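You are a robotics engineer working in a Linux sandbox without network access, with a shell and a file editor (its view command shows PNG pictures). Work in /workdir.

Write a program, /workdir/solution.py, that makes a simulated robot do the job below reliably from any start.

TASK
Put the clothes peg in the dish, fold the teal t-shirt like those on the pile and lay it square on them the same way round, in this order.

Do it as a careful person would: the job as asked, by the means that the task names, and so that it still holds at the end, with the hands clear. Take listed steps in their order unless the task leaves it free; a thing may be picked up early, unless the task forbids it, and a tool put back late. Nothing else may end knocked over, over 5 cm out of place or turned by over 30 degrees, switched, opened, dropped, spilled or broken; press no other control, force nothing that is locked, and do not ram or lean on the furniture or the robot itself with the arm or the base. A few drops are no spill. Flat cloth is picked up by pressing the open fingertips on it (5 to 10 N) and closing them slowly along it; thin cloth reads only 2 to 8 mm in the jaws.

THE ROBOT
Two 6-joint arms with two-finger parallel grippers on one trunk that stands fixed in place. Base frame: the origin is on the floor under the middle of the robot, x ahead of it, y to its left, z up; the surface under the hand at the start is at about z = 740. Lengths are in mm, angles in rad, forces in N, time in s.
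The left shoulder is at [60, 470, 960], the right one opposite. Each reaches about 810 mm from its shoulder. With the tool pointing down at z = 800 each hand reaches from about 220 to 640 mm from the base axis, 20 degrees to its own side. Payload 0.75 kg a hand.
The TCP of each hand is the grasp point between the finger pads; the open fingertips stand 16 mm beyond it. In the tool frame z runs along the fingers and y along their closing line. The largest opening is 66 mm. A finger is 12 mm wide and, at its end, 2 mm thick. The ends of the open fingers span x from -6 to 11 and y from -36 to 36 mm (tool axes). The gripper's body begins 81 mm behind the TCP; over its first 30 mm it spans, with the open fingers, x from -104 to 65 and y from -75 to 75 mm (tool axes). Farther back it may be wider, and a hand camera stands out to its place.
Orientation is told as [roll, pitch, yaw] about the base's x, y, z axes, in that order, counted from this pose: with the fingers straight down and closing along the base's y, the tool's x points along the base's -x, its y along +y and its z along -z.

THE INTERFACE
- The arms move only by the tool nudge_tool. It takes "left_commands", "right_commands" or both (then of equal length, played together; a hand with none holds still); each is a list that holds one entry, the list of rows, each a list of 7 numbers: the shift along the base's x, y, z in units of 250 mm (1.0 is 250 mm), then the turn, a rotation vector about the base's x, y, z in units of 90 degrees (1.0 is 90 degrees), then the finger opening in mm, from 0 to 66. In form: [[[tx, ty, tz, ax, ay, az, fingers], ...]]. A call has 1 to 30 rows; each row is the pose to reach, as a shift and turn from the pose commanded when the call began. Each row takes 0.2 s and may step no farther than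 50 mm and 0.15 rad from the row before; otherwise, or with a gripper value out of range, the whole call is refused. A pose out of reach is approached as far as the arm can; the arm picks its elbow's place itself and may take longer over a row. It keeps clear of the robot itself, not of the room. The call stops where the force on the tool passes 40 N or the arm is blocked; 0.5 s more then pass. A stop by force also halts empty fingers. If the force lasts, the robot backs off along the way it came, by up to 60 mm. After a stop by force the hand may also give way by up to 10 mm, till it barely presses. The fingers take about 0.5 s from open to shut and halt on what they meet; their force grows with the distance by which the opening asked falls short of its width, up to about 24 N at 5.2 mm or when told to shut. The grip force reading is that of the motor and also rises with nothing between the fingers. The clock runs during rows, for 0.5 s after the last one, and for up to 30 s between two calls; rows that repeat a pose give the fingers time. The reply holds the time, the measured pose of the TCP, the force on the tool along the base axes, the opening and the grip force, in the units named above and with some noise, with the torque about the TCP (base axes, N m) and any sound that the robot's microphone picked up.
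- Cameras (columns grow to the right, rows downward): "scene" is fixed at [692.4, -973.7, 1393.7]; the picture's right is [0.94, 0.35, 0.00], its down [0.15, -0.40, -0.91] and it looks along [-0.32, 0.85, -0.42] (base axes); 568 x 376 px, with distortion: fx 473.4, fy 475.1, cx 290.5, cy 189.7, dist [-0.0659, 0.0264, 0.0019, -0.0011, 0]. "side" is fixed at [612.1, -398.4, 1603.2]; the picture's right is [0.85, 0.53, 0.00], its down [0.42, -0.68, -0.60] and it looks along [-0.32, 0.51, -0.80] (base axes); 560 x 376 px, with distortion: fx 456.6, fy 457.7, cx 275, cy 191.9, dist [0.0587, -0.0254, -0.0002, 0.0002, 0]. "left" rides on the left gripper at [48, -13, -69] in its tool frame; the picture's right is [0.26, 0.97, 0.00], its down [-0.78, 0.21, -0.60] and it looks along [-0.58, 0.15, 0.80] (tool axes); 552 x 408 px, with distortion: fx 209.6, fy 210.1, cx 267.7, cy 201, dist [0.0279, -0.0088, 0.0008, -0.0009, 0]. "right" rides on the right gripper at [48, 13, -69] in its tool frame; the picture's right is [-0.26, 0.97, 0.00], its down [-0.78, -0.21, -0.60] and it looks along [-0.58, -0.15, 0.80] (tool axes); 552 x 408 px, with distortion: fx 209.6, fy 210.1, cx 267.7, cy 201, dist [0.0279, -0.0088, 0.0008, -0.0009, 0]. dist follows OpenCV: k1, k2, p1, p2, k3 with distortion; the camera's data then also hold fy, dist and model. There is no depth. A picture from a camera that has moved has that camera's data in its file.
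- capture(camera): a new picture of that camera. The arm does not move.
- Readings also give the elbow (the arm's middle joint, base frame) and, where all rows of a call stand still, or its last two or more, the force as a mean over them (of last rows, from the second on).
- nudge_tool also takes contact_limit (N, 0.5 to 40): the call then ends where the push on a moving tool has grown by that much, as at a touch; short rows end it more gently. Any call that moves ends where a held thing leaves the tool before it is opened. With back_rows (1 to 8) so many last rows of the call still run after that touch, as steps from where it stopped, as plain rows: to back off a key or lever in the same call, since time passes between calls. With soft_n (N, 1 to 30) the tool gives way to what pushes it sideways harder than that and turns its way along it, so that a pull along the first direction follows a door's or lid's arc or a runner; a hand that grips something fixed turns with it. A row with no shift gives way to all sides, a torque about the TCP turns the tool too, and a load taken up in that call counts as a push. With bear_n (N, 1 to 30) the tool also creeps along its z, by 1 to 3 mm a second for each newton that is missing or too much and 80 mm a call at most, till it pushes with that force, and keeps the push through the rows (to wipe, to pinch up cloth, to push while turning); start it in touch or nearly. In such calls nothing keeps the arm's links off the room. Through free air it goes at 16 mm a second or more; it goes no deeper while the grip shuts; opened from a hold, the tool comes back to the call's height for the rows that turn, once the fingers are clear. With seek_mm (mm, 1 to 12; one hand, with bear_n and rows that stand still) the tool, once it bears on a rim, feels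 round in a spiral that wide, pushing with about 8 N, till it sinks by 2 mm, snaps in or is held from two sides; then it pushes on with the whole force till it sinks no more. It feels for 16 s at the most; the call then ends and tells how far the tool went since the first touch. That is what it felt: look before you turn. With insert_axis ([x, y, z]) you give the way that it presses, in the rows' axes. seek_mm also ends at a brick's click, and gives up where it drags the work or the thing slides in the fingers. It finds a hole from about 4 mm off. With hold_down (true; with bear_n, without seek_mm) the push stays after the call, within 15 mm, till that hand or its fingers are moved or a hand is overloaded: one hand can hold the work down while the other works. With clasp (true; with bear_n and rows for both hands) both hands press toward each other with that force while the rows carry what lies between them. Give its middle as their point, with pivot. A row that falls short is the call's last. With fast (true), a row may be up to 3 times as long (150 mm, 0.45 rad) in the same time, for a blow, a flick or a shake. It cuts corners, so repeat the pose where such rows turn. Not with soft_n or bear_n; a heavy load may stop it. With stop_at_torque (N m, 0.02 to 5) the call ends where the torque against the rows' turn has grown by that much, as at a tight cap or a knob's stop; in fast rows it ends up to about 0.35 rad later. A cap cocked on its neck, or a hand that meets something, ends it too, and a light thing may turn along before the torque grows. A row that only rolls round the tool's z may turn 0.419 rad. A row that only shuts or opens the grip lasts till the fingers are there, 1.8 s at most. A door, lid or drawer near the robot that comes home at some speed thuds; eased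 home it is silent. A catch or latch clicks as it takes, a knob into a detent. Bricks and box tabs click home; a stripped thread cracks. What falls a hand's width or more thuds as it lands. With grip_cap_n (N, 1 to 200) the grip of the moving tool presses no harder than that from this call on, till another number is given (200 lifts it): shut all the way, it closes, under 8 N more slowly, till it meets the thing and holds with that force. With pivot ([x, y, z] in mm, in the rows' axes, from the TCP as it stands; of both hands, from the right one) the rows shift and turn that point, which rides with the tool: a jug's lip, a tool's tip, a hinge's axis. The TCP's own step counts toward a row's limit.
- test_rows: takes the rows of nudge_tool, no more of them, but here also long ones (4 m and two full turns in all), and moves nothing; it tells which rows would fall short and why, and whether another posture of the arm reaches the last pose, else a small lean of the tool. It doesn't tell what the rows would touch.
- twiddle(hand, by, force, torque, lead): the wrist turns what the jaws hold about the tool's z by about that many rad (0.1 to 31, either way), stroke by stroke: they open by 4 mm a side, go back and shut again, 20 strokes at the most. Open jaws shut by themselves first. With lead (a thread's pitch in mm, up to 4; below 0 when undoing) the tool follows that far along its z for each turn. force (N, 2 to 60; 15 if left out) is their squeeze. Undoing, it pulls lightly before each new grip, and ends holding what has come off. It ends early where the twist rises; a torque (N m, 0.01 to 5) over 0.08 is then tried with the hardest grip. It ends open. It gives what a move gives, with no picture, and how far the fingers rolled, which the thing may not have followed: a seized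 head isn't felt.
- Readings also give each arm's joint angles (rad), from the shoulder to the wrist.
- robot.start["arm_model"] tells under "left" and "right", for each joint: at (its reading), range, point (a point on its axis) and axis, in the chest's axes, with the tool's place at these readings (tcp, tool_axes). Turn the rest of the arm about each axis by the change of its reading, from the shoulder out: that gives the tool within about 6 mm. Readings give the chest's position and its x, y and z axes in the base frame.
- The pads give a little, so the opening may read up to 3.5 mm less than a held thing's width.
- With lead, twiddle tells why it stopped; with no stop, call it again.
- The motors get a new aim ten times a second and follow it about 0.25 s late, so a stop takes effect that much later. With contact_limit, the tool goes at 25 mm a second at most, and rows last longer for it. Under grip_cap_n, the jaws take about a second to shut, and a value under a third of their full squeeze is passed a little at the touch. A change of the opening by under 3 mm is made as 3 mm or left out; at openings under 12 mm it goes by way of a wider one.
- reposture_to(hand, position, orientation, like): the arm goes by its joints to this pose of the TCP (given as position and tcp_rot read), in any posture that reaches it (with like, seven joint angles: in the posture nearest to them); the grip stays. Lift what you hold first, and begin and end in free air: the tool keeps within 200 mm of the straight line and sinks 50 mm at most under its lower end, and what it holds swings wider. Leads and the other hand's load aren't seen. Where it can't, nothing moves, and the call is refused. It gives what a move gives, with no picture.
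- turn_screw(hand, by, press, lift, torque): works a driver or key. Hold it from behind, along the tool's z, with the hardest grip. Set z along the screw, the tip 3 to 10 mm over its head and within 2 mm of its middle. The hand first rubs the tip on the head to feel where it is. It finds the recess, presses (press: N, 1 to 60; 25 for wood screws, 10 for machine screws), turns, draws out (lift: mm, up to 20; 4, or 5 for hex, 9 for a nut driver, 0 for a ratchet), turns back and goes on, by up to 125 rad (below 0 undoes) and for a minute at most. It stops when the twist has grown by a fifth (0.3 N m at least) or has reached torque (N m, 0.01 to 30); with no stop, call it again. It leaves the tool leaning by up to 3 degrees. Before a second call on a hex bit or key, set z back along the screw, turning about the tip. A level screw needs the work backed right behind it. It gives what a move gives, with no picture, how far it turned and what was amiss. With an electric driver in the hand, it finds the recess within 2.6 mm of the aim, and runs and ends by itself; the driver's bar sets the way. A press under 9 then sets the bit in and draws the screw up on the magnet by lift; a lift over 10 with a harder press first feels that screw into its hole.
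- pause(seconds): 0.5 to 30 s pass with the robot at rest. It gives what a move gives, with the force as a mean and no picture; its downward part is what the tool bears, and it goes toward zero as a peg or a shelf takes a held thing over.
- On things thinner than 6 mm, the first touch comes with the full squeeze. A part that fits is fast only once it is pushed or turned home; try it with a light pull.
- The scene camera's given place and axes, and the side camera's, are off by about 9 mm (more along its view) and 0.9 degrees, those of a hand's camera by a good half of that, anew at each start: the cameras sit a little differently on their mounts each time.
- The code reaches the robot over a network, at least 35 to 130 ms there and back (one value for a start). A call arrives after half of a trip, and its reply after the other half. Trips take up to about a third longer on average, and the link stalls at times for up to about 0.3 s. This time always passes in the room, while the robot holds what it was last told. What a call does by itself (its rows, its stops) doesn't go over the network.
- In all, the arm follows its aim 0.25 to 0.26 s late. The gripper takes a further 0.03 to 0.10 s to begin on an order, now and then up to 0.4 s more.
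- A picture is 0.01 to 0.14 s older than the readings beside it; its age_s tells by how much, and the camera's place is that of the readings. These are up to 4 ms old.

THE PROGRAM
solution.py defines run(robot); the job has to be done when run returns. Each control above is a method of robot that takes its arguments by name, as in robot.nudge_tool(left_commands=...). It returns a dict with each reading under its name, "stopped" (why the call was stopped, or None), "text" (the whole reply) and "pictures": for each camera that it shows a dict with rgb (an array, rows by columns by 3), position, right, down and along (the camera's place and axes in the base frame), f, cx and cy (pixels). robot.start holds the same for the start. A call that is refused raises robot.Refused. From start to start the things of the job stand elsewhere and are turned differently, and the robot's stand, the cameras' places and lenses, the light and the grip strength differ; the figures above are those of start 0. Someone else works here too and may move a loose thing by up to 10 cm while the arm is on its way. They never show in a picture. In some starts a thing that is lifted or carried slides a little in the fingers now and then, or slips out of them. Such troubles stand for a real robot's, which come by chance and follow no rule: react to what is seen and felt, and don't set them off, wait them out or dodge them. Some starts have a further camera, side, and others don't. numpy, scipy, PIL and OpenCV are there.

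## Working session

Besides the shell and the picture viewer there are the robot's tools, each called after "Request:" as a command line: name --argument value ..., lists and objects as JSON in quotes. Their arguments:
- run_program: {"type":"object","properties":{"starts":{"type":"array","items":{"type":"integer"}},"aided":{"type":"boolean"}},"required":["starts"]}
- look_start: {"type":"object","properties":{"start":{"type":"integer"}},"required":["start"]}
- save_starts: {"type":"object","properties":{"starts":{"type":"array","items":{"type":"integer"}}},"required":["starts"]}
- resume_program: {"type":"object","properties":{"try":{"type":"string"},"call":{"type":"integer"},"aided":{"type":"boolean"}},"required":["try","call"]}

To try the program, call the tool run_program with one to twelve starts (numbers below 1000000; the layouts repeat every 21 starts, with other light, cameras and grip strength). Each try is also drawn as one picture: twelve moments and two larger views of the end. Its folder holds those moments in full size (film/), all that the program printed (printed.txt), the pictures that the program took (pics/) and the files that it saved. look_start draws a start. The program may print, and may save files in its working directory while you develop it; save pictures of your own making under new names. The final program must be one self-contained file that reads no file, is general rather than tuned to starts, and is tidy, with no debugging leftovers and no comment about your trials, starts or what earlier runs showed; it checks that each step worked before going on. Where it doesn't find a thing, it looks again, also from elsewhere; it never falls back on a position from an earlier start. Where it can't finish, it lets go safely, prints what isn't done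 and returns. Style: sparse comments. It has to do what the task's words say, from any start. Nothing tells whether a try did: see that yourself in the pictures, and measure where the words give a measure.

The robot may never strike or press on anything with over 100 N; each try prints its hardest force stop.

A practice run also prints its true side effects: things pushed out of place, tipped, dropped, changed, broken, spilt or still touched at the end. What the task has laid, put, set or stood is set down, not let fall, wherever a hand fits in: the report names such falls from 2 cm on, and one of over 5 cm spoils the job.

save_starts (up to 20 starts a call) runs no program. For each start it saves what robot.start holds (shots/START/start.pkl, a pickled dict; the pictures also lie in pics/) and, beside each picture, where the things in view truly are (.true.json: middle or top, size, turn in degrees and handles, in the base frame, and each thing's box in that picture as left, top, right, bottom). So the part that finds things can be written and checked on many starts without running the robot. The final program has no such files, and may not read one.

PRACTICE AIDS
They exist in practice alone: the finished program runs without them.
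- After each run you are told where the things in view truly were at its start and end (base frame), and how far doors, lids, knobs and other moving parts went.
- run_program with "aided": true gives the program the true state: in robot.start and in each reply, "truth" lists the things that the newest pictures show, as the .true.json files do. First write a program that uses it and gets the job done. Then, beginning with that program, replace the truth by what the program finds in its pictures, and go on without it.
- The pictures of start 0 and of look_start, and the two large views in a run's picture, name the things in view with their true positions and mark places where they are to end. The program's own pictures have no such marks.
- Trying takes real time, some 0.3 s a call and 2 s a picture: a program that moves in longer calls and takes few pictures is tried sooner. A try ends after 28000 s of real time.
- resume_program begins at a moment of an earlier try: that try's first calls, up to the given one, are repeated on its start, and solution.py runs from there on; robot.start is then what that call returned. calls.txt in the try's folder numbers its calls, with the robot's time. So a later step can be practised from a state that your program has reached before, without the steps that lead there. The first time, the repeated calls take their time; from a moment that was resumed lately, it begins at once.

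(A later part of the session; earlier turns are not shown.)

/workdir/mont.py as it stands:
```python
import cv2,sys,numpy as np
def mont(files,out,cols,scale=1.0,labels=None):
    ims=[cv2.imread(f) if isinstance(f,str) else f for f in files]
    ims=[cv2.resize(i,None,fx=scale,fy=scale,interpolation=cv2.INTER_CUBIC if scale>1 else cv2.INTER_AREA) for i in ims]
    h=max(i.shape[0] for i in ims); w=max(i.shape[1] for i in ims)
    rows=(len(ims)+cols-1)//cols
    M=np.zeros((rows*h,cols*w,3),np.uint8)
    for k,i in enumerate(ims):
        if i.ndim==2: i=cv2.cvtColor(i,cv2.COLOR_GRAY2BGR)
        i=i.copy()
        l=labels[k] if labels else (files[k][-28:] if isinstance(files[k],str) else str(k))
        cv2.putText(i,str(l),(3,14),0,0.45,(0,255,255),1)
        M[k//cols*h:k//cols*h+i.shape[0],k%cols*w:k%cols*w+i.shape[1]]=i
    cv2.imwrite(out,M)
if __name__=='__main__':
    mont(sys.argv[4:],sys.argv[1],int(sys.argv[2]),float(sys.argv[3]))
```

```bash
cd /workdir; sed -n 15,40p /tmp/top.log; ls runs; for r in runs/00[345]*; do echo $r; cut -c1-420 $r/printed.txt; done
```

```text
16:32:56
  PID USER      PR  NI    VIRT    RES    SHR S  %CPU  %MEM     TIME+ COMMAND
  440 root      20   0   22660  16932   5556 S   5.0   0.4   0:02.32 python3.13
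    1 root      10 -10   68772  15652   9956 S   0.0   0.4   0:02.63 process_a+
    2 root      20   0       0      0      0 S   0.0   0.0   0:00.00 kthreadd
    3 root      20   0       0      0      0 S   0.0   0.0   0:00.00 pool_work+
    4 root       0 -20       0      0      0 I   0.0   0.0   0:00.00 kworker/R+
16:33:17
  PID USER      PR  NI    VIRT    RES    SHR S  %CPU  %MEM     TIME+ COMMAND
    1 root      10 -10   68608  15484   9956 S   0.0   0.4   0:02.71 process_a+
    2 root      20   0       0      0      0 S   0.0   0.0   0:00.00 kthreadd
    3 root      20   0       0      0      0 S   0.0   0.0   0:00.00 pool_work+
    4 root       0 -20       0      0      0 I   0.0   0.0   0:00.00 kworker/R+
    5 root       0 -20       0      0      0 I   0.0   0.0   0:00.00 kworker/R+
16:33:37
  PID USER      PR  NI    VIRT    RES    SHR S  %CPU  %MEM     TIME+ COMMAND
    1 root      10 -10   65900  13508   9956 S   0.0   0.3   0:02.76 process_a+
    2 root      20   0       0      0      0 S   0.0   0.0   0:00.00 kthreadd
    3 root      20   0       0      0      0 S   0.0   0.0   0:00.00 pool_work+
    4 root       0 -20       0      0      0 I   0.0   0.0   0:00.00 kworker/R+
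    5 root       0 -20       0      0      0 I   0.0   0.0   0:00.00 kworker/R+
16:33:57
  PID USER      PR  NI    VIRT    RES    SHR S  %CPU  %MEM     TIME+ COMMAND
    1 root      10 -10   66440  14048   9956 S   0.0   0.3   0:02.80 process_a+
    2 root      20   0       0      0      0 S   0.0   0.0   0:00.00 kthreadd
    3 root      20   0       0      0      0 S   0.0   0.0   0:00.00 pool_work+
002_start0
003_start0
003_start21
003_start42
runs/003_start0
[1]  t=2.5 real=2 | l tip=[580.5 188.6 885.7] lag=[ 1.5 -4.6  4.3] F=[-5.0, 3.5, 0.6] gap=36.1 g=0.0 | r tip=[276.2 118.1 887.7] lag=[0.8 5.9 2.3] F=[-1.3, -6.2, 1.2] gap=36.1 g=0.0 
[2] hover t=4.1 real=3 | l tip=[634.9 185.  779.4] lag=[  7.1  -1.  -19.4] F=[-7.0, 4.1, 1.3] gap=36.1 g=0.1 | r tip=[258.  179.  799.3] lag=[ -1.    5.  -39.3] F=[-1.2, -11.0, 6.0] gap=36.1 g=0.1  right hand out of reach, approached as far as the arm can: row 4 (row 4: the arm would meet the robot's body; short by 10.0 mm and 0.0 rad)
[3] settle t=5.0 real=3 | l tip=[640.7 182.2 759.5] lag=[  8.4   0.8 -18.9] F=[-11.6, 6.8, 2.1] gap=36.1 g=0.0 | r tip=[258.  179.  799.4] lag=[ -2.   10.  -78.6] F=[-1.2, -10.8, 6.9] gap=36.1 g=0.0  right hand out of reach, approached as far as the arm can: row 1 (row 1: the arm would meet the robot's body; short by 40.0 mm and 0.0 rad)
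[4] press t=5.8 real=4 | l tip=[641.5 182.7 748.1] lag=[  7.6   0.3 -37. ] F=[-11.2, 6.2, 2.1] gap=36.1 g=0.1 | r tip=[258.  179.1 799.4] lag=[  -2.     9.9 -148. ] F=[-0.5, -10.4, 6.5] gap=36.1 g=0.1  right hand out of reach, approached as far as the arm can: row 1 (row 1: the arm would meet the robot's body; short by 28.0 mm and 0.0 rad)
[5] close t=7.8 real=9 | l tip=[644.  183.1 747.5] lag=[  5.   -0.2 -37.1] F=[-8.8, 5.4, 3.1] gap=0.0 g=18.7 | r tip=[258.  179.7 799.5] lag=[  -2.     9.3 -148.7] F=[-1.6, -13.5, 6.2] gap=0.0 g=18.5 
   shirt {'name': 'teal t-shirt', 'centre': [468.0, 90.0, 742.0], 'corners': [[237.0, -76.0, 742.0], [583.0, -162.0, 743.0], [583.0, 342.0, 743.0], [237.0, 257.0, 742.0]], 'top_z': 747.0, 'own_corners': [[237.0, 257.0, 742.0], [237.0, -76.0, 742.0], [583.0, -162.0, 743.0], [583.0, 342.0, 743.0]], 'lies_open': 1.0, 'neck': [671.0, 90.0, 742.0]}
[8] lift t=9.9 real=13 | l tip=[618.4 169.8 847.7] lag=[  3.6  -5.8 -17.7] F=[2.2, -2.0, -4.0] gap=0.0 g=18.9 | r tip=[255.3 158.6 953.9] lag=[   1.7    5.4 -123.9] F=[-0.4, 2.2, -3.5] gap=0.0 g=17.7 
   shirt {'name': 'teal t-shirt', 'centre': [468.0, 90.0, 742.0], 'corners': [[237.0, -76.0, 742.0], [583.0, -162.0, 743.0], [583.0, 342.0, 743.0], [237.0, 257.0, 742.0]], 'top_z': 747.0, 'own_corners': [[237.0, 257.0, 742.0], [237.0, -76.0, 742.0], [583.0, -162.0, 743.0], [583.0, 342.0, 743.0]], 'lies_open': 1.0, 'neck': [671.0, 90.0, 742.0]}
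[10] up t=11.3 real=16 | l tip=[608.1 176.5 907.2] lag=[-278.1   58.5  202.8] F=[-3.0, 1.0, -3.2] gap=0.0 g=18.6 | r tip=[ 260.4  118.5 1008.8] lag=[  69.6 -253.5  101.2] F=[0.8, 3.3, 1.3] gap=0.0 g=18.1  right hand out of reach, approached as far as the arm can: row 3 (row 3: the arm is stretched; short by 22.0 mm and 0.105 rad)
   shirt {'name': 'teal t-shirt', 'centre': [468.0, 90.0, 742.0], 'corners': [[237.0, -76.0, 742.0], [583.0, -162.0, 743.0], [583.0, 342.0, 743.0], [237.0, 257.0, 742.0]], 'top_z': 747.0, 'own_corners': [[237.0, 257.0, 742.0], [237.0, -76.0, 742.0], [583.0, -162.0, 743.0], [583.0, 342.0, 743.0]], 'lies_open': 1.0, 'neck': [671.0, 90.0, 742.0]}
[13] down t=13.4 real=20 | l tip=[606.4 178.8 832.9] lag=[-276.4   56.2  187.1] F=[-10.8, 4.9, -0.3] gap=0.0 g=18.9 | r tip=[258.5 113.1 928.7] lag=[  71.5 -248.1   91.3] F=[-1.2, 0.3, 2.4] gap=0.0 g=18.3 
   shirt {'name': 'teal t-shirt', 'centre': [468.0, 90.0, 742.0], 'corners': [[237.0, -76.0, 742.0], [583.0, -162.0, 743.0], [583.0, 342.0, 743.0], [237.0, 257.0, 742.0]], 'top_z': 747.0, 'own_corners': [[237.0, 257.0, 742.0], [237.0, -76.0, 742.0], [583.0, -162.0, 743.0], [583.0, 342.0, 743.0]], 'lies_open': 1.0, 'neck': [671.0, 90.0, 742.0]}
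[16] down t=14.7 real=23 | l tip=[638.6 181.2 794.4] lag=[-48.6  53.8 -42.4] F=[-0.9, 0.4, -0.6] gap=0.0 g=18.7 | r tip=[303.7 111.1 879.6] lag=[ 286.3 -246.1 -127.6] F=[-3.3, -10.7, -1.0] gap=0.0 g=17.9  left hand out of reach, approached as far as the arm can: row 2 (row 2: joint 2 at its end (1 is at the shoulder); short by 20.0 mm and 0.0 rad)
   shirt {'name': 'teal t-shirt', 'centre': [468.0, 90.0, 742.0], 'corners': [[237.0, -76.0, 742.0], [583.0, -162.0, 743.0], [583.0, 342.0, 743.0], [237.0, 257.0, 742.0]], 'top_z': 747.0, 'own_corners': [[237.0, 257.0, 742.0], [237.0, -76.0, 742.0], [583.0, -162.0, 743.0], [583.0, 342.0, 743.0]], 'lies_open': 1.0, 'neck': [671.0, 90.0, 742.0]}
[18] release t=16.8 real=26 | l tip=[609.2 183.1 859.9] lag=[-49.2  51.9 -27.9] F=[1.9, -1.3, -3.4] gap=49.8 g=0.1 | r tip=[277.4 113.5 942. ] lag=[ 282.6 -248.5 -110. ] F=[0.3, -0.2, -3.1] gap=49.8 g=0.1 
[19] away t=20.1 real=28 | l tip=[ 436.6  318.  1050.3] lag=[-56.6  62.  -50.3] F=[7.1, -3.2, 2.3] gap=65.0 g=0.0 | r tip=[  64.6  -67.8 1113. ] lag=[ 265.4 -262.2 -113. ] F=[0.5, 7.2, 1.6] gap=63.8 g=0.1  right hand out of reach, approached as far as the arm can: row 13 (row 13: joint 5 at its end (1 is at the shoulder); short by 22.0 mm and 0.105 rad)
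   shirt {'name': 'teal t-shirt', 'centre': [468.0, 90.0, 742.0], 'corners': [[237.0, -76.0, 742.0], [583.0, -162.0, 743.0], [583.0, 342.0, 743.0], [237.0, 257.0, 742.0]], 'top_z': 747.0, 'own_corners': [[237.0, 257.0, 742.0], [237.0, -76.0, 742.0], [583.0, -162.0, 743.0], [583.0, 342.0, 743.0]], 'lies_open': 1.0, 'neck': [671.0, 90.0, 742.0]}
runs/003_start21
[1]  t=2.3 real=2 | l tip=[577.  187.8 886. ] lag=[ 5.  -3.8  4. ] F=[-7.7, 4.7, -1.1] gap=36.0 g=0.0 | r tip=[275.  120.7 891.5] lag=[ 2.   3.3 -1.5] F=[1.0, -0.4, 2.5] gap=36.0 g=0.0 
[2] hover t=3.7 real=3 | l tip=[636.9 187.5 780.7] lag=[  5.1  -3.5 -20.7] F=[-9.3, 4.7, 1.3] gap=36.0 g=0.1 | r tip=[256.8 175.4 798.8] lag=[  0.2   8.6 -38.8] F=[-1.2, -12.6, 6.8] gap=36.0 g=0.1  right hand out of reach, approached as far as the arm can: row 4 (row 4: the arm would meet the robot's body; short by 11.0 mm and 0.0 rad)
[3] settle t=4.5 real=3 | l tip=[641.2 185.3 757.7] lag=[  5.9  -4.8 -18.4] F=[-10.7, 7.2, 1.5] gap=36.0 g=0.1 | r tip=[256.9 175.9 798.8] lag=[  0.4  16.8 -77.6] F=[-1.3, -13.1, 6.2] gap=36.0 g=0.1  right hand out of reach, approached as far as the arm can: row 1 (row 1: the arm would meet the robot's body; short by 39.0 mm and 0.0 rad)
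[4] press t=5.2 real=5 | l tip=[641.5 184.9 747.5] lag=[  5.6  -4.4 -35.9] F=[-11.8, 7.9, 2.9] gap=36.0 g=0.0 | r tip=[256.9 175.9 798.9] lag=[   0.4   16.8 -146.5] F=[-1.3, -11.7, 5.7] gap=36.0 g=0.2  right hand out of reach, approached as far as the arm can: row 1 (row 1: the arm would meet the robot's body; short by 27.0 mm and 0.0 rad)
[5] close t=7.9 real=12 | l tip=[643.4 185.6 747.4] lag=[  3.7  -5.1 -36.4] F=[-4.9, 3.5, 2.8] gap=0.0 g=18.9 | r tip=[257.4 178.8 798.8] lag=[  -0.2   13.8 -147. ] F=[-1.2, -13.3, 6.2] gap=0.0 g=19.0 
   shirt {'name': 'teal t-shirt', 'centre': [468.0, 90.0, 742.0], 'corners': [[237.0, -76.0, 742.0], [583.0, -162.0, 743.0], [583.0, 342.0, 743.0], [237.0, 257.0, 742.0]], 'top_z': 747.0, 'own_corners': [[237.0, 257.0, 742.0], [237.0, -76.0, 742.0], [583.0, -162.0, 743.0], [583.0, 342.0, 743.0]], 'lies_open': 1.0, 'neck': [671.0, 90.0, 742.0]}
[8] lift t=10.1 real=18 | l tip=[617.6 170.3 843.9] lag=[  4.4  -6.3 -13.9] F=[3.4, -2.0, -2.8] gap=0.0 g=18.5 | r tip=[252.5 154.3 952.6] lag=[   4.5    9.7 -122.6] F=[-0.2, 4.0, -3.4] gap=0.0 g=19.1 
   shirt {'name': 'teal t-shirt', 'centre': [468.0, 90.0, 742.0], 'corners': [[237.0, -76.0, 742.0], [583.0, -162.0, 743.0], [583.0, 342.0, 743.0], [237.0, 257.0, 742.0]], 'top_z': 747.0, 'own_corners': [[237.0, 257.0, 742.0], [237.0, -76.0, 742.0], [583.0, -162.0, 743.0], [583.0, 342.0, 743.0]], 'lies_open': 1.0, 'neck': [671.0, 90.0, 742.0]}
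[10] up t=11.6 real=21 | l tip=[604.8 182.9 901.6] lag=[-124.8   52.1   28.4] F=[0.3, 0.8, -1.9] gap=0.0 g=19.0 | r tip=[ 255.8   81.2 1015.1] lag=[ 224.2 -216.2  -85.1] F=[-2.8, -8.3, -2.4] gap=0.0 g=19.4  right hand out of reach, approached as far as the arm can: row 4 (row 4: the arm is stretched; short by 5.0 mm and 0.035 rad)
   shirt {'name': 'teal t-shirt', 'centre': [468.0, 90.0, 742.0], 'corners': [[237.0, -76.0, 742.0], [583.0, -162.0, 743.0], [583.0, 342.0, 743.0], [237.0, 257.0, 742.0]], 'top_z': 747.0, 'own_corners': [[237.0, 257.0, 742.0], [237.0, -76.0, 742.0], [583.0, -162.0, 743.0], [583.0, 342.0, 743.0]], 'lies_open': 1.0, 'neck': [671.0, 90.0, 742.0]}
[13] down t=13.6 real=24 | l tip=[522.6 186.9 794.6] lag=[-122.6   48.1   25.4] F=[7.9, -5.1, -3.2] gap=0.0 g=19.1 | r tip=[178.4  77.8 896.4] lag=[ 221.6 -212.8  -76.4] F=[1.7, 12.2, 0.0] gap=0.0 g=18.8 
   shirt {'name': 'teal t-shirt', 'centre': [468.0, 90.0, 742.0], 'corners': [[237.0, -76.0, 742.0], [583.0, -162.0, 743.0], [583.0, 342.0, 743.0], [237.0, 257.0, 742.0]], 'top_z': 747.0, 'own_corners': [[237.0, 257.0, 742.0], [237.0, -76.0, 742.0], [583.0, -162.0, 743.0], [583.0, 342.0, 743.0]], 'lies_open': 1.0, 'neck': [671.0, 90.0, 742.0]}
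[16] down t=15.4 real=29 | l tip=[421.3 188.5 742.8] lag=[-131.3   46.5    9.2] F=[6.3, -2.4, 2.9] gap=0.0 g=18.5 | r tip=[ 68.2  77.7 843.8] lag=[ 221.8 -212.7  -91.8] F=[-0.5, 0.7, 2.5] gap=0.0 g=18.4 
   shirt {'name': 'teal t-shirt', 'centre': [467.0, 90.0, 742.0], 'corners': [[236.0, -77.0, 742.0], [583.0, -162.0, 743.0], [580.0, 342.0, 743.0], [237.0, 256.0, 742.0]], 'top_z': 747.0, 'own_corners': [[237.0, 256.0, 742.0], [236.0, -77.0, 742.0], [583.0, -162.0, 743.0], [580.0, 342.0, 743.0]], 'lies_open': 1.0, 'neck': [669.0, 92.0, 742.0]}
[18] release t=17.3 real=37 | l tip=[387.3 187.5 814.7] lag=[-127.3   47.5   17.3] F=[5.1, -3.1, -2.8] gap=50.2 g=0.1 | r tip=[ 39.6  76.4 904.6] lag=[ 220.4 -211.4  -72.6] F=[0.2, 1.0, -3.6] gap=50.2 g=0.1 
[19] away t=21.0 real=39 | l tip=[503.3 325.  986. ] lag=[-123.3   55.    14. ] F=[-8.7, 0.9, -2.3] gap=63.7 g=0.1 | r tip=[ 109.9 -115.5 1087.3] lag=[ 220.1 -214.5  -87.3] F=[0.5, 4.6, 0.9] gap=65.8 g=0.1 
   shirt {'name': 'teal t-shirt', 'centre': [456.0, 109.0, 742.0], 'corners': [[237.0, -63.0, 742.0], [569.0, -142.0, 742.0], [569.0, 359.0, 742.0], [222.0, 269.0, 742.0]], 'top_z': 747.0, 'own_corners': [[222.0, 269.0, 742.0], [237.0, -63.0, 742.0], [569.0, -142.0, 742.0], [569.0, 359.0, 742.0]], 'lies_open': 1.0, 'neck': [656.0, 111.0, 742.0]}
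runs/003_start42
[1]  t=3.7 real=2 | l tip=[294.2 241.9 893.6] lag=[ 0.8 -1.9 -3.6] F=[0.6, 0.4, 2.7] gap=35.0 g=0.1 | r tip=[292.3 -60.1 896.4] lag=[ 2.7  0.1 -6.4] F=[-0.4, 1.0, 1.1] gap=35.0 g=0.1 
[2] hover t=5.3 real=3 | l tip=[260.1 215.2 761.6] lag=[ -5.1 -15.2  -1.6] F=[2.0, 11.2, 2.2] gap=35.0 g=0.1 | r tip=[265.  -32.4 765.2] lag=[-10.   12.4  -5.2] F=[1.6, -10.1, 2.3] gap=35.0 g=0.1 
[3] settle t=6.1 real=5 | l tip=[253.3 221.3 752.5] lag=[ -3.5 -36.5   5.9] F=[-2.8, 32.6, -0.9] gap=35.0 g=0.1 | r tip=[262.6 -34.2 754.5] lag=[-17.6  26.5   0.3] F=[-4.2, -34.6, 6.1] gap=35.0 g=0.0 
[4] press t=7.3 real=12 | l tip=[254.2 222.2 744. ] lag=[ -4.4 -37.4  -0.2] F=[-0.8, 0.5, 2.3] gap=36.9 g=0.1 | r tip=[267.1 -32.6 744.3] lag=[-22.   25.   -0.1] F=[2.0, -0.1, 1.3] gap=35.0 g=0.1 stopped in row 3 (left hand): the force on the tool passed its limit at 47 N (the readings are from after the stop) (hand on the other arm); the commanded pose is now the measured one left hand out of reach, approached as fa
[5] close t=14.7 real=50 | l tip=[255.1 222.  744.1] lag=[ -5.2 -37.2  -0.9] F=[-1.6, 6.7, 2.2] gap=2.9 g=32.6 | r tip=[265.9 -33.1 744.5] lag=[-20.9  25.5  -0.9] F=[-0.5, -4.7, 2.1] gap=3.1 g=33.4  stops so far: 1, the hardest at 47 N
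   shirt {'name': 'teal t-shirt', 'centre': [461.0, 93.0, 742.0], 'corners': [[239.0, -66.0, 742.0], [579.0, -158.0, 742.0], [569.0, 346.0, 742.0], [243.0, 244.0, 749.0]], 'top_z': 754.0, 'own_corners': [[243.0, 244.0, 749.0], [239.0, -66.0, 742.0], [579.0, -158.0, 742.0], [569.0, 346.0, 742.0]], 'lies_open': 1.0, 'neck': [663.0, 96.0, 742.0]}
[8] up t=19.0 real=80 | l tip=[ 341.9  135.6 1187.2] lag=[-11.9 -30.6  12.8] F=[5.1, -4.5, 2.9] gap=2.9 g=33.2 | r tip=[ 354.4 -118.7 1197.4] lag=[-24.4  13.7   2.6] F=[2.8, 4.4, 2.3] gap=3.1 g=33.2  stops so far: 1, the hardest at 47 N
   shirt {'name': 'teal t-shirt', 'centre': [353.0, -7.0, 987.0], 'corners': [[376.0, -167.0, 846.0], [392.0, 155.0, 833.0], [331.0, 163.0, 847.0], [311.0, -125.0, 864.0]], 'top_z': 1210.0, 'own_corners': [[329.0, 158.0, 1185.0], [338.0, -149.0, 1174.0], [321.0, -131.0, 851.0], [342.0, 161.0, 834.0]], 'lies_open': 0.11, 'neck': [336.0, -36.0, 788.0]}
[11] down t=20.9 real=91 | l tip=[ 365.3  135.9 1100.5] lag=[ -5.3 -30.9  -0.5] F=[0.5, -1.0, 2.4] gap=2.9 g=33.2 | r tip=[ 381.3 -123.2 1101.5] lag=[-21.3  18.2  -1.5] F=[-6.9, -6.6, -5.2] gap=3.1 g=32.8  stops so far: 1, the hardest at 47 N
   shirt {'name': 'teal t-shirt', 'centre': [371.0, -8.0, 896.0], 'corners': [[312.0, -106.0, 754.0], [430.0, -205.0, 768.0], [425.0, 175.0, 754.0], [352.0, 158.0, 1104.0]], 'top_z': 1111.0, 'own_corners': [[352.0, 158.0, 1104.0], [364.0, -156.0, 1087.0], [430.0, -194.0, 762.0], [418.0, 167.0, 748.0]], 'lies_open': 0.21, 'neck': [287.0, -23.0, 745.0]}
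[14] down t=24.5 real=110 | l tip=[637.4 137.5 767.6] lag=[ 12.6 -32.5 -12.6] F=[-10.4, 3.6, 2.4] gap=2.9 g=32.8 | r tip=[ 640.7 -122.8  785.7] lag=[  9.3  17.8 -30.7] F=[3.4, 3.2, -1.8] gap=3.1 g=33.2  right hand out of reach, approached as far as the arm can: row 14 (row 14: joint 2 at its end (1 is at the shoulder); short by 25.0 mm and 0.035 rad) stops so far: 1, the hardest at 47 N
   shirt {'name': 'teal t-shirt', 'centre': [483.0, -6.0, 751.0], 'corners': [[313.0, -104.0, 747.0], [654.0, -164.0, 772.0], [655.0, 163.0, 752.0], [365.0, 188.0, 758.0]], 'top_z': 797.0, 'own_corners': [[626.0, 160.0, 764.0], [626.0, -155.0, 763.0], [454.0, -177.0, 741.0], [373.0, 176.0, 741.0]], 'lies_open': 0.74, 'neck': [290.0, -25.0, 747.0]}
[16] release t=26.3 real=118 | l tip=[613.9 142.4 833.1] lag=[  6.1 -37.4   1.9] F=[12.0, -7.6, -2.3] gap=50.3 g=0.1 | r tip=[ 618.  -129.2  860.6] lag=[  2.   24.2 -25.6] F=[13.7, 6.6, -0.5] gap=50.1 g=0.0  stops so far: 1, the hardest at 47 N
[17] away t=29.5 real=121 | l tip=[ 378.8  410.6 1018.4] lag=[  1.2 -30.6 -18.4] F=[5.9, -0.2, 1.6] gap=64.4 g=0.1 | r tip=[ 334.7 -346.5 1051.3] lag=[ -4.7  16.5 -51.3] F=[5.0, 1.3, 2.3] gap=64.0 g=0.2  stops so far: 1, the hardest at 47 N
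   shirt {'name': 'teal t-shirt', 'centre': [484.0, -8.0, 747.0], 'corners': [[313.0, -104.0, 747.0], [664.0, -172.0, 748.0], [661.0, 157.0, 746.0], [366.0, 189.0, 757.0]], 'top_z': 783.0, 'own_corners': [[623.0, 151.0, 756.0], [621.0, -165.0, 751.0], [454.0, -177.0, 742.0], [373.0, 176.0, 741.0]], 'lies_open': 0.78, 'neck': [289.0, -25.0, 744.0]}
```

```bash
cd /workdir; R=runs/003_start42; ls $R/pics/*.png $R/film; python3 mont.py v/a.png 3 1 $(ls $R/pics/*.png | grep -v 000_) $R/film/02*
```

```text
runs/003_start42/pics/000_left.png
runs/003_start42/pics/000_right.png
runs/003_start42/pics/000_scene.png
runs/003_start42/pics/000_side.png
runs/003_start42/pics/008_left.png
runs/003_start42/pics/009_right.png
runs/003_start42/pics/011_side.png
runs/003_start42/pics/012_scene.png
runs/003_start42/pics/014_side.png
runs/003_start42/pics/015_scene.png
runs/003_start42/pics/017_side.png
runs/003_start42/pics/021_side.png
runs/003_start42/pics/022_scene.png

runs/003_start42/film:
00_0s.png
01_5s.png
02_5s.png
03_15s.png
04_19s.png
05_19s.png
06_21s.png
07_21s.png
08_26s.png
09_30s.png
10_30s.png
11_30s.png
```

View /workdir/v/a.png

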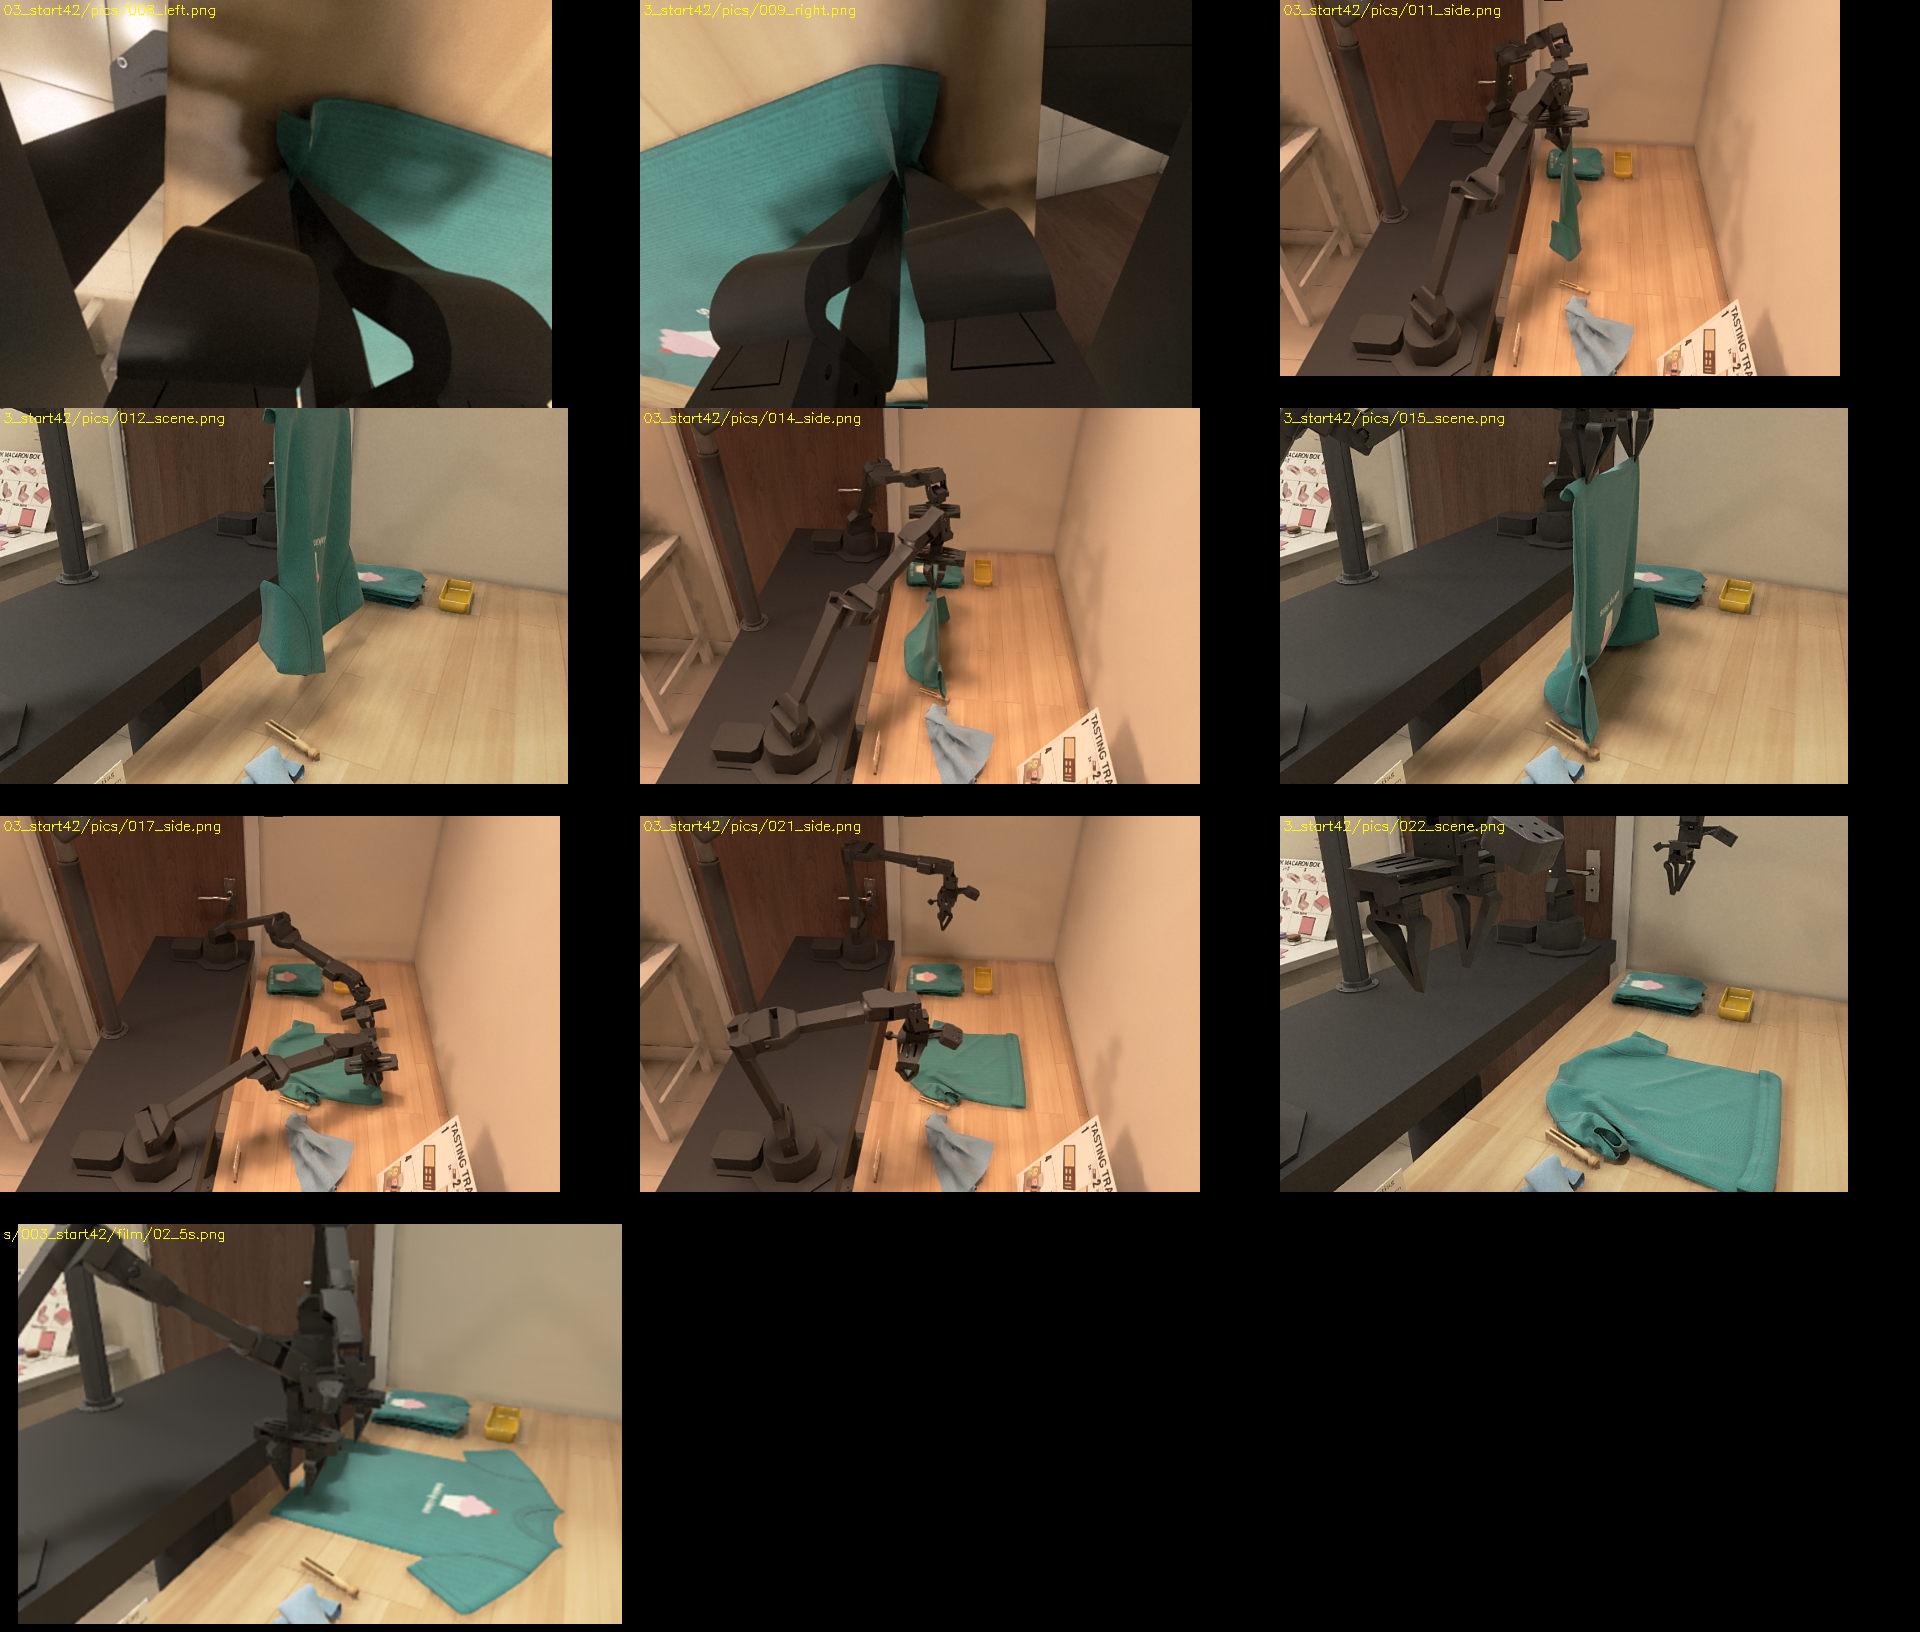

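```bash
cd /workdir; cat > lib.py <<'E'
import numpy as np, time, os, json
from scipy.spatial.transform import Rotation as Rot
R0=np.diag([-1.,1,-1])
HANDS=('left','right')
SH={'left':np.array([60,470,960.]),'right':np.array([60,-470,960.])}
TABLE=740.
WR=200.
TIP=np.array([2.5,0,16.])
PI=np.pi
def V(*a): return np.array(a,float)
def unit(v): return np.asarray(v,float)/np.linalg.norm(v)
def rv(v): return Rot.from_rotvec(v).as_matrix()
def rotvec(R): return Rot.from_matrix(R).as_rotvec()
def Rz(a): return rv([0,0,a])
def D(a): return V(np.cos(a),np.sin(a),0)
def tool(yaw,lean=0.,roll=0.):
    return Rz(yaw)@rv([0,-lean,0])@rv([roll,0,0])@R0
def slack(h,tip,R):
    w=tip-R@TIP-WR*R[:,2]-SH[h]
    r=np.hypot(w[0],w[1])
    return min(600-np.linalg.norm(w), 300-np.hypot(r-302.4,w[2]-46.3) if w[2]<90 and r>302 else 999)
def reach(h,tip,R,m=6):
    tip=np.asarray(tip,float)
    if slack(h,tip,R)>=m: return R
    ax=unit(np.cross(R[:,2],tip-SH[h]))
    for a in np.arange(0,1.6,0.005):
        Q=rv(ax*a)@R
        if slack(h,tip,Q)>=m: break
    return Q
def pinch_pose(h,tip,yaw,m=16,maxlean=0.66,minlean=0,dw=1.0):
    best=None
    for d in np.arange(-1.56,1.6,0.04):
        for l in np.arange(minlean,maxlean+1e-6,0.02):
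            c=dw*d*d+l*l
            if best and c>=best[0]: break
            for sl in (1,-1):
                R=tool(yaw+d,l*sl)
                if slack(h,np.asarray(tip)-[0,0,8],R)>=m: best=(c,R); break
    return best and best[1]
def variant():
    return int(os.getcwd().split('start')[-1].split('_')[0])//21
def note(*a):
    with open('notes.txt','a') as f: print(*a,file=f)
class Arms:
    def __init__(s,robot):
        s.r=robot; s.last=robot.start; s.t0=time.time(); s.n=0; s.truth=robot.start.get('truth',[])
        s.cmd={h:s.meas(h) for h in HANDS}
        s.grip={h:(66. if s.last[h+'_finger_gap']>60 else 0. if s.last[h+'_finger_gap']<12 else s.last[h+'_finger_gap']) for h in HANDS}
    def meas(s,h):
        return np.array(s.last[h+'_position']),Rot.from_euler('xyz',s.last[h+'_tcp_rot']).as_matrix()@R0
    def tip(s,h):
        p,R=s.meas(h); return p+R@TIP
    def ctip(s,h):
        p,R=s.cmd[h]; return p+R@TIP
    def log(s,tag,hands):
        L=s.last
        o=f"[{s.n}] {tag} t={L['time_s']} r={time.time()-s.t0:.0f}"
        f=lambda v:','.join(f'{x:.0f}' for x in v)
        for h in hands:
            o+=f" |{h[0]} {f(s.tip(h))} lag={f(s.ctip(h)-s.tip(h))} F={f(L[h+'_ft_force'])} gap={L[h+'_finger_gap']}"
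        extra=[l[:150] for l in L['text'].split('\n') if not l.startswith(('left_','right_','chest','time_s','stops so')) and 'joints allow' not in l]
        note(o,*extra)
        with open('log.jsonl','a') as f:
            f.write(json.dumps({'n':s.n,'tag':tag,'cmd':{h:[s.cmd[h][0].tolist(),s.cmd[h][1].tolist()] for h in HANDS},'grip':s.grip,'r':{k:v for k,v in L.items() if k not in('pictures','text','arm_model')}})+'\n')
    def play(s,paths,tag='',**kw):
        n=max(len(p) for p in paths.values())
        paths={h:list(p)+[p[-1]]*(n-len(p)) for h,p in paths.items()}
        for i in range(0,n,30):
            cmds={};tcp={}
            for h,p in paths.items():
                p0,Rc=s.cmd[h]
                tcp[h]=[(t-R@TIP,R) for t,R,g in p[i:i+30]]
                cmds[h+'_commands']=[[[*map(float,(q-p0)/250),*map(float,rotvec(R@Rc.T)/(np.pi/2)),float(g)] for (q,R),(_,_,g) in zip(tcp[h],p[i:i+30])]]
            s.last=s.r.nudge_tool(**cmds,**kw); s.n+=1
            cut=s.last['stopped'] or 'out of reach' in s.last['text']
            for h,p in paths.items():
                s.cmd[h]=s.meas(h) if cut else tcp[h][-1]
                s.grip[h]=float(p[i:i+30][-1][2])
            s.log(tag,paths)
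            if cut: return False
        return True
    def rows(s,way,step=35,turn=0.14,auto=True):
        out={h:[] for h in way}
        cur={h:(s.ctip(h),s.cmd[h][1],s.grip[h]) for h in way}
        for k in range(len(next(iter(way.values())))):
            nxt={h:tuple(c if w is None else w for w,c in zip(way[h][k],cur[h])) for h in way}
            n=max(1,*[int(np.ceil(np.linalg.norm(nxt[h][0]-cur[h][0])/step)) for h in way])
            while True:
                seg={};ok=True
                for h in way:
                    (a,Ra,ga),(b,Rb,gb)=cur[h],nxt[h]; w=rotvec(Rb@Ra.T); seg[h]=[]
                    pt,pR=out[h][-1][:2] if out[h] else (a,Ra)
                    for i in range(1,n+1):
                        t=a+(b-a)*i/n; R=rv(w*i/n)@Ra
                        if auto: R=reach(h,t,R)
                        if np.linalg.norm(rotvec(R@pR.T))>turn or np.linalg.norm(t-R@TIP-pt+pR@TIP)>49: ok=False
                        seg[h].append((t,R,ga+(gb-ga)*i/n)); pt,pR=t,R
                if ok or n>60: break
                n+=1
            for h in way: out[h]+=seg[h]
            cur=nxt
        return out
    def go(s,way,tag='',step=35,**kw):
        return s.play(s.rows(way,step),tag,**kw)
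    def settle(s,tg,tag='settle'):
        s.play({h:[(s.ctip(h)+np.clip(t-s.tip(h),-20,20),s.cmd[h][1],s.grip[h])] for h,t in tg.items()},tag)
    def snap(s,*cams):
        for c in cams:
            if c not in s.r.start['pictures']: c='scene'
            r=s.r.capture(camera=c); s.n+=1
            s.truth=r.get('truth',[])
        t=s.thing('teal t-shirt')
        if t: note('   shirt own',[[int(x) for x in c] for c in t['own_corners']],'neck',t['neck'],'top',t['top_z'],'open',t['lies_open'])
        return r
    def thing(s,name):
        return next((t for t in s.truth if t['name']==name),None)
    def pinch(s,tg,w=32,press=9,z=TABLE+3):
        hov={h:V(*p[:2],z+18) for h,(p,R) in tg.items()}
        s.go({h:[(hov[h]+[0,0,45],R,w),(hov[h],R,w)] for h,(p,R) in tg.items()},'hover',step=48)
        s.settle(hov)
        c={h:s.ctip(h) for h in tg}
        dz={h:s.tip(h)[2]-z+press for h in tg}
        s.play({h:[(c[h]-[0,0,dz[h]*f],tg[h][1],w) for f in (.4,.8,1)] for h in tg},'press')
        c={h:s.ctip(h) for h in tg}
        s.play({h:[(c[h]-[0,0,.7*((i+1)%2)],tg[h][1],g) for i,g in enumerate([w*.8,w*.6,w*.4,w*.2,0,0,0])] for h in tg},'close')
    def release(s,hands,w=30,up=70):
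        s.go({h:[(s.ctip(h)+[0,0,1],None,w),(s.ctip(h)+[0,0,2],None,w),(s.ctip(h)+[0,0,3],None,w),(s.ctip(h)+[0,0,up],None,w)] for h in hands},'release',step=25)
    def away(s):
        s.go({'left':[(V(380,430,1000),tool(0),66)],'right':[(V(330,-330,1000),tool(0),66)]},'away',step=48)
E
cat > solution.py <<'E'
import sys; sys.path.insert(0,'/workdir')
from lib import *
def probe(A):
    for h,y in (('right',0),('left',440)):
      for yaw,lean,roll in ((0,0,0),(0,-.25,0),(PI/2,0,0),(-PI/2,0,0),(PI/2,0,.4),(PI/2,0,-.4),(-PI/2,0,.4),(-PI/2,0,-.4),(0,.4,0)):
        for z in ((742,800,860) if h=='right' else (790,900,1020)):
            R=tool(yaw,lean,roll); p0,Rc=A.cmd[h]
            rows=[[*map(float,(V(x,y,z)-R@TIP-p0)/250),*map(float,rotvec(R@Rc.T)/(PI/2)),30] for x in range(350,100,-10)]
            r=A.r.test_rows(**{h+'_commands':[rows]})
            t=r['text']
            k=int(t.split('row ')[1].split()[0].strip(',:')) if 'row ' in t else 0
            note(h,round(yaw,2),lean,roll,z,'first bad x',360-10*k,t.split(':',2)[-1][:60])
def run(robot):
    var=variant()
    A=Arms(robot); z=TABLE
    if var==4: return probe(A)
    sh=A.thing('teal t-shirt')
    x0=sh['own_corners'][0][0]; y0=sh['neck'][1]
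    S=lambda u,v,h=0:V(x0+u,y0+v,z+h)
    W=[94,94,94,94][var]
    pl,pr=S(400,W),S(35,-120)
    Rl=pinch_pose('left',pl,0); Rr=tool(0)
    A.pinch({'left':(pl,Rl),'right':(pr,Rr)})
    th=0.36
    A.go({'left':[(pl+[0,0,12+0*k],Rz(k*th)@Rl,0) for k in (0,.5,1)],'right':[(pl+Rz(k*th)@(pr-pl)*0.94+[0,0,15],Rz(k*th)@Rr,0) for k in (0,.5,1)]},'drag')
    A.release(['right'])
    A.snap('side')
    c=np.array(A.thing('teal t-shirt')['own_corners'][0])
    pr=c+Rz(th)@V(30,W-166.5,0)
    A.pinch({'right':(pr,tool(th))})
    L=368
    def two(c,ang,h):
        d=D(ang)*L/2; c=V(*c,z+h)
        return {'left':(c+d,tool(ang),0),'right':(c-d,tool(ang),0)}
    def seq(*ks):
        ks=[two(*k) for k in ks]
        return {h:[k[h] for k in ks] for h in HANDS}
    q=PI/2; yc=60
    A.go(seq(((450,115),th+.05,70),((440,90),0.7,220),((380,yc),1.2,350),((310,yc),q,385)),'up')
    A.snap('side','scene')
    xs=310; H=[346,346,346,346][var]; hr=[188,178,168,178][var]; ex=[0,10,20,35][var]
    A.go(seq(((xs,yc),q,H+5),((xs+H-hr+ex,yc),q,hr)),'down',step=25)
    A.snap('side','scene')
    xr=xs+H-hr+ex
    A.go(seq(((xr-30-ex,yc),q,hr-10),((xr-120-ex,yc),q,75),((xr-192-ex,yc),q,14)),'back',step=25)
    A.snap('side')
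    A.release(HANDS)
    A.away()
    A.snap('side','scene')
E
```

```text
(no output)
```

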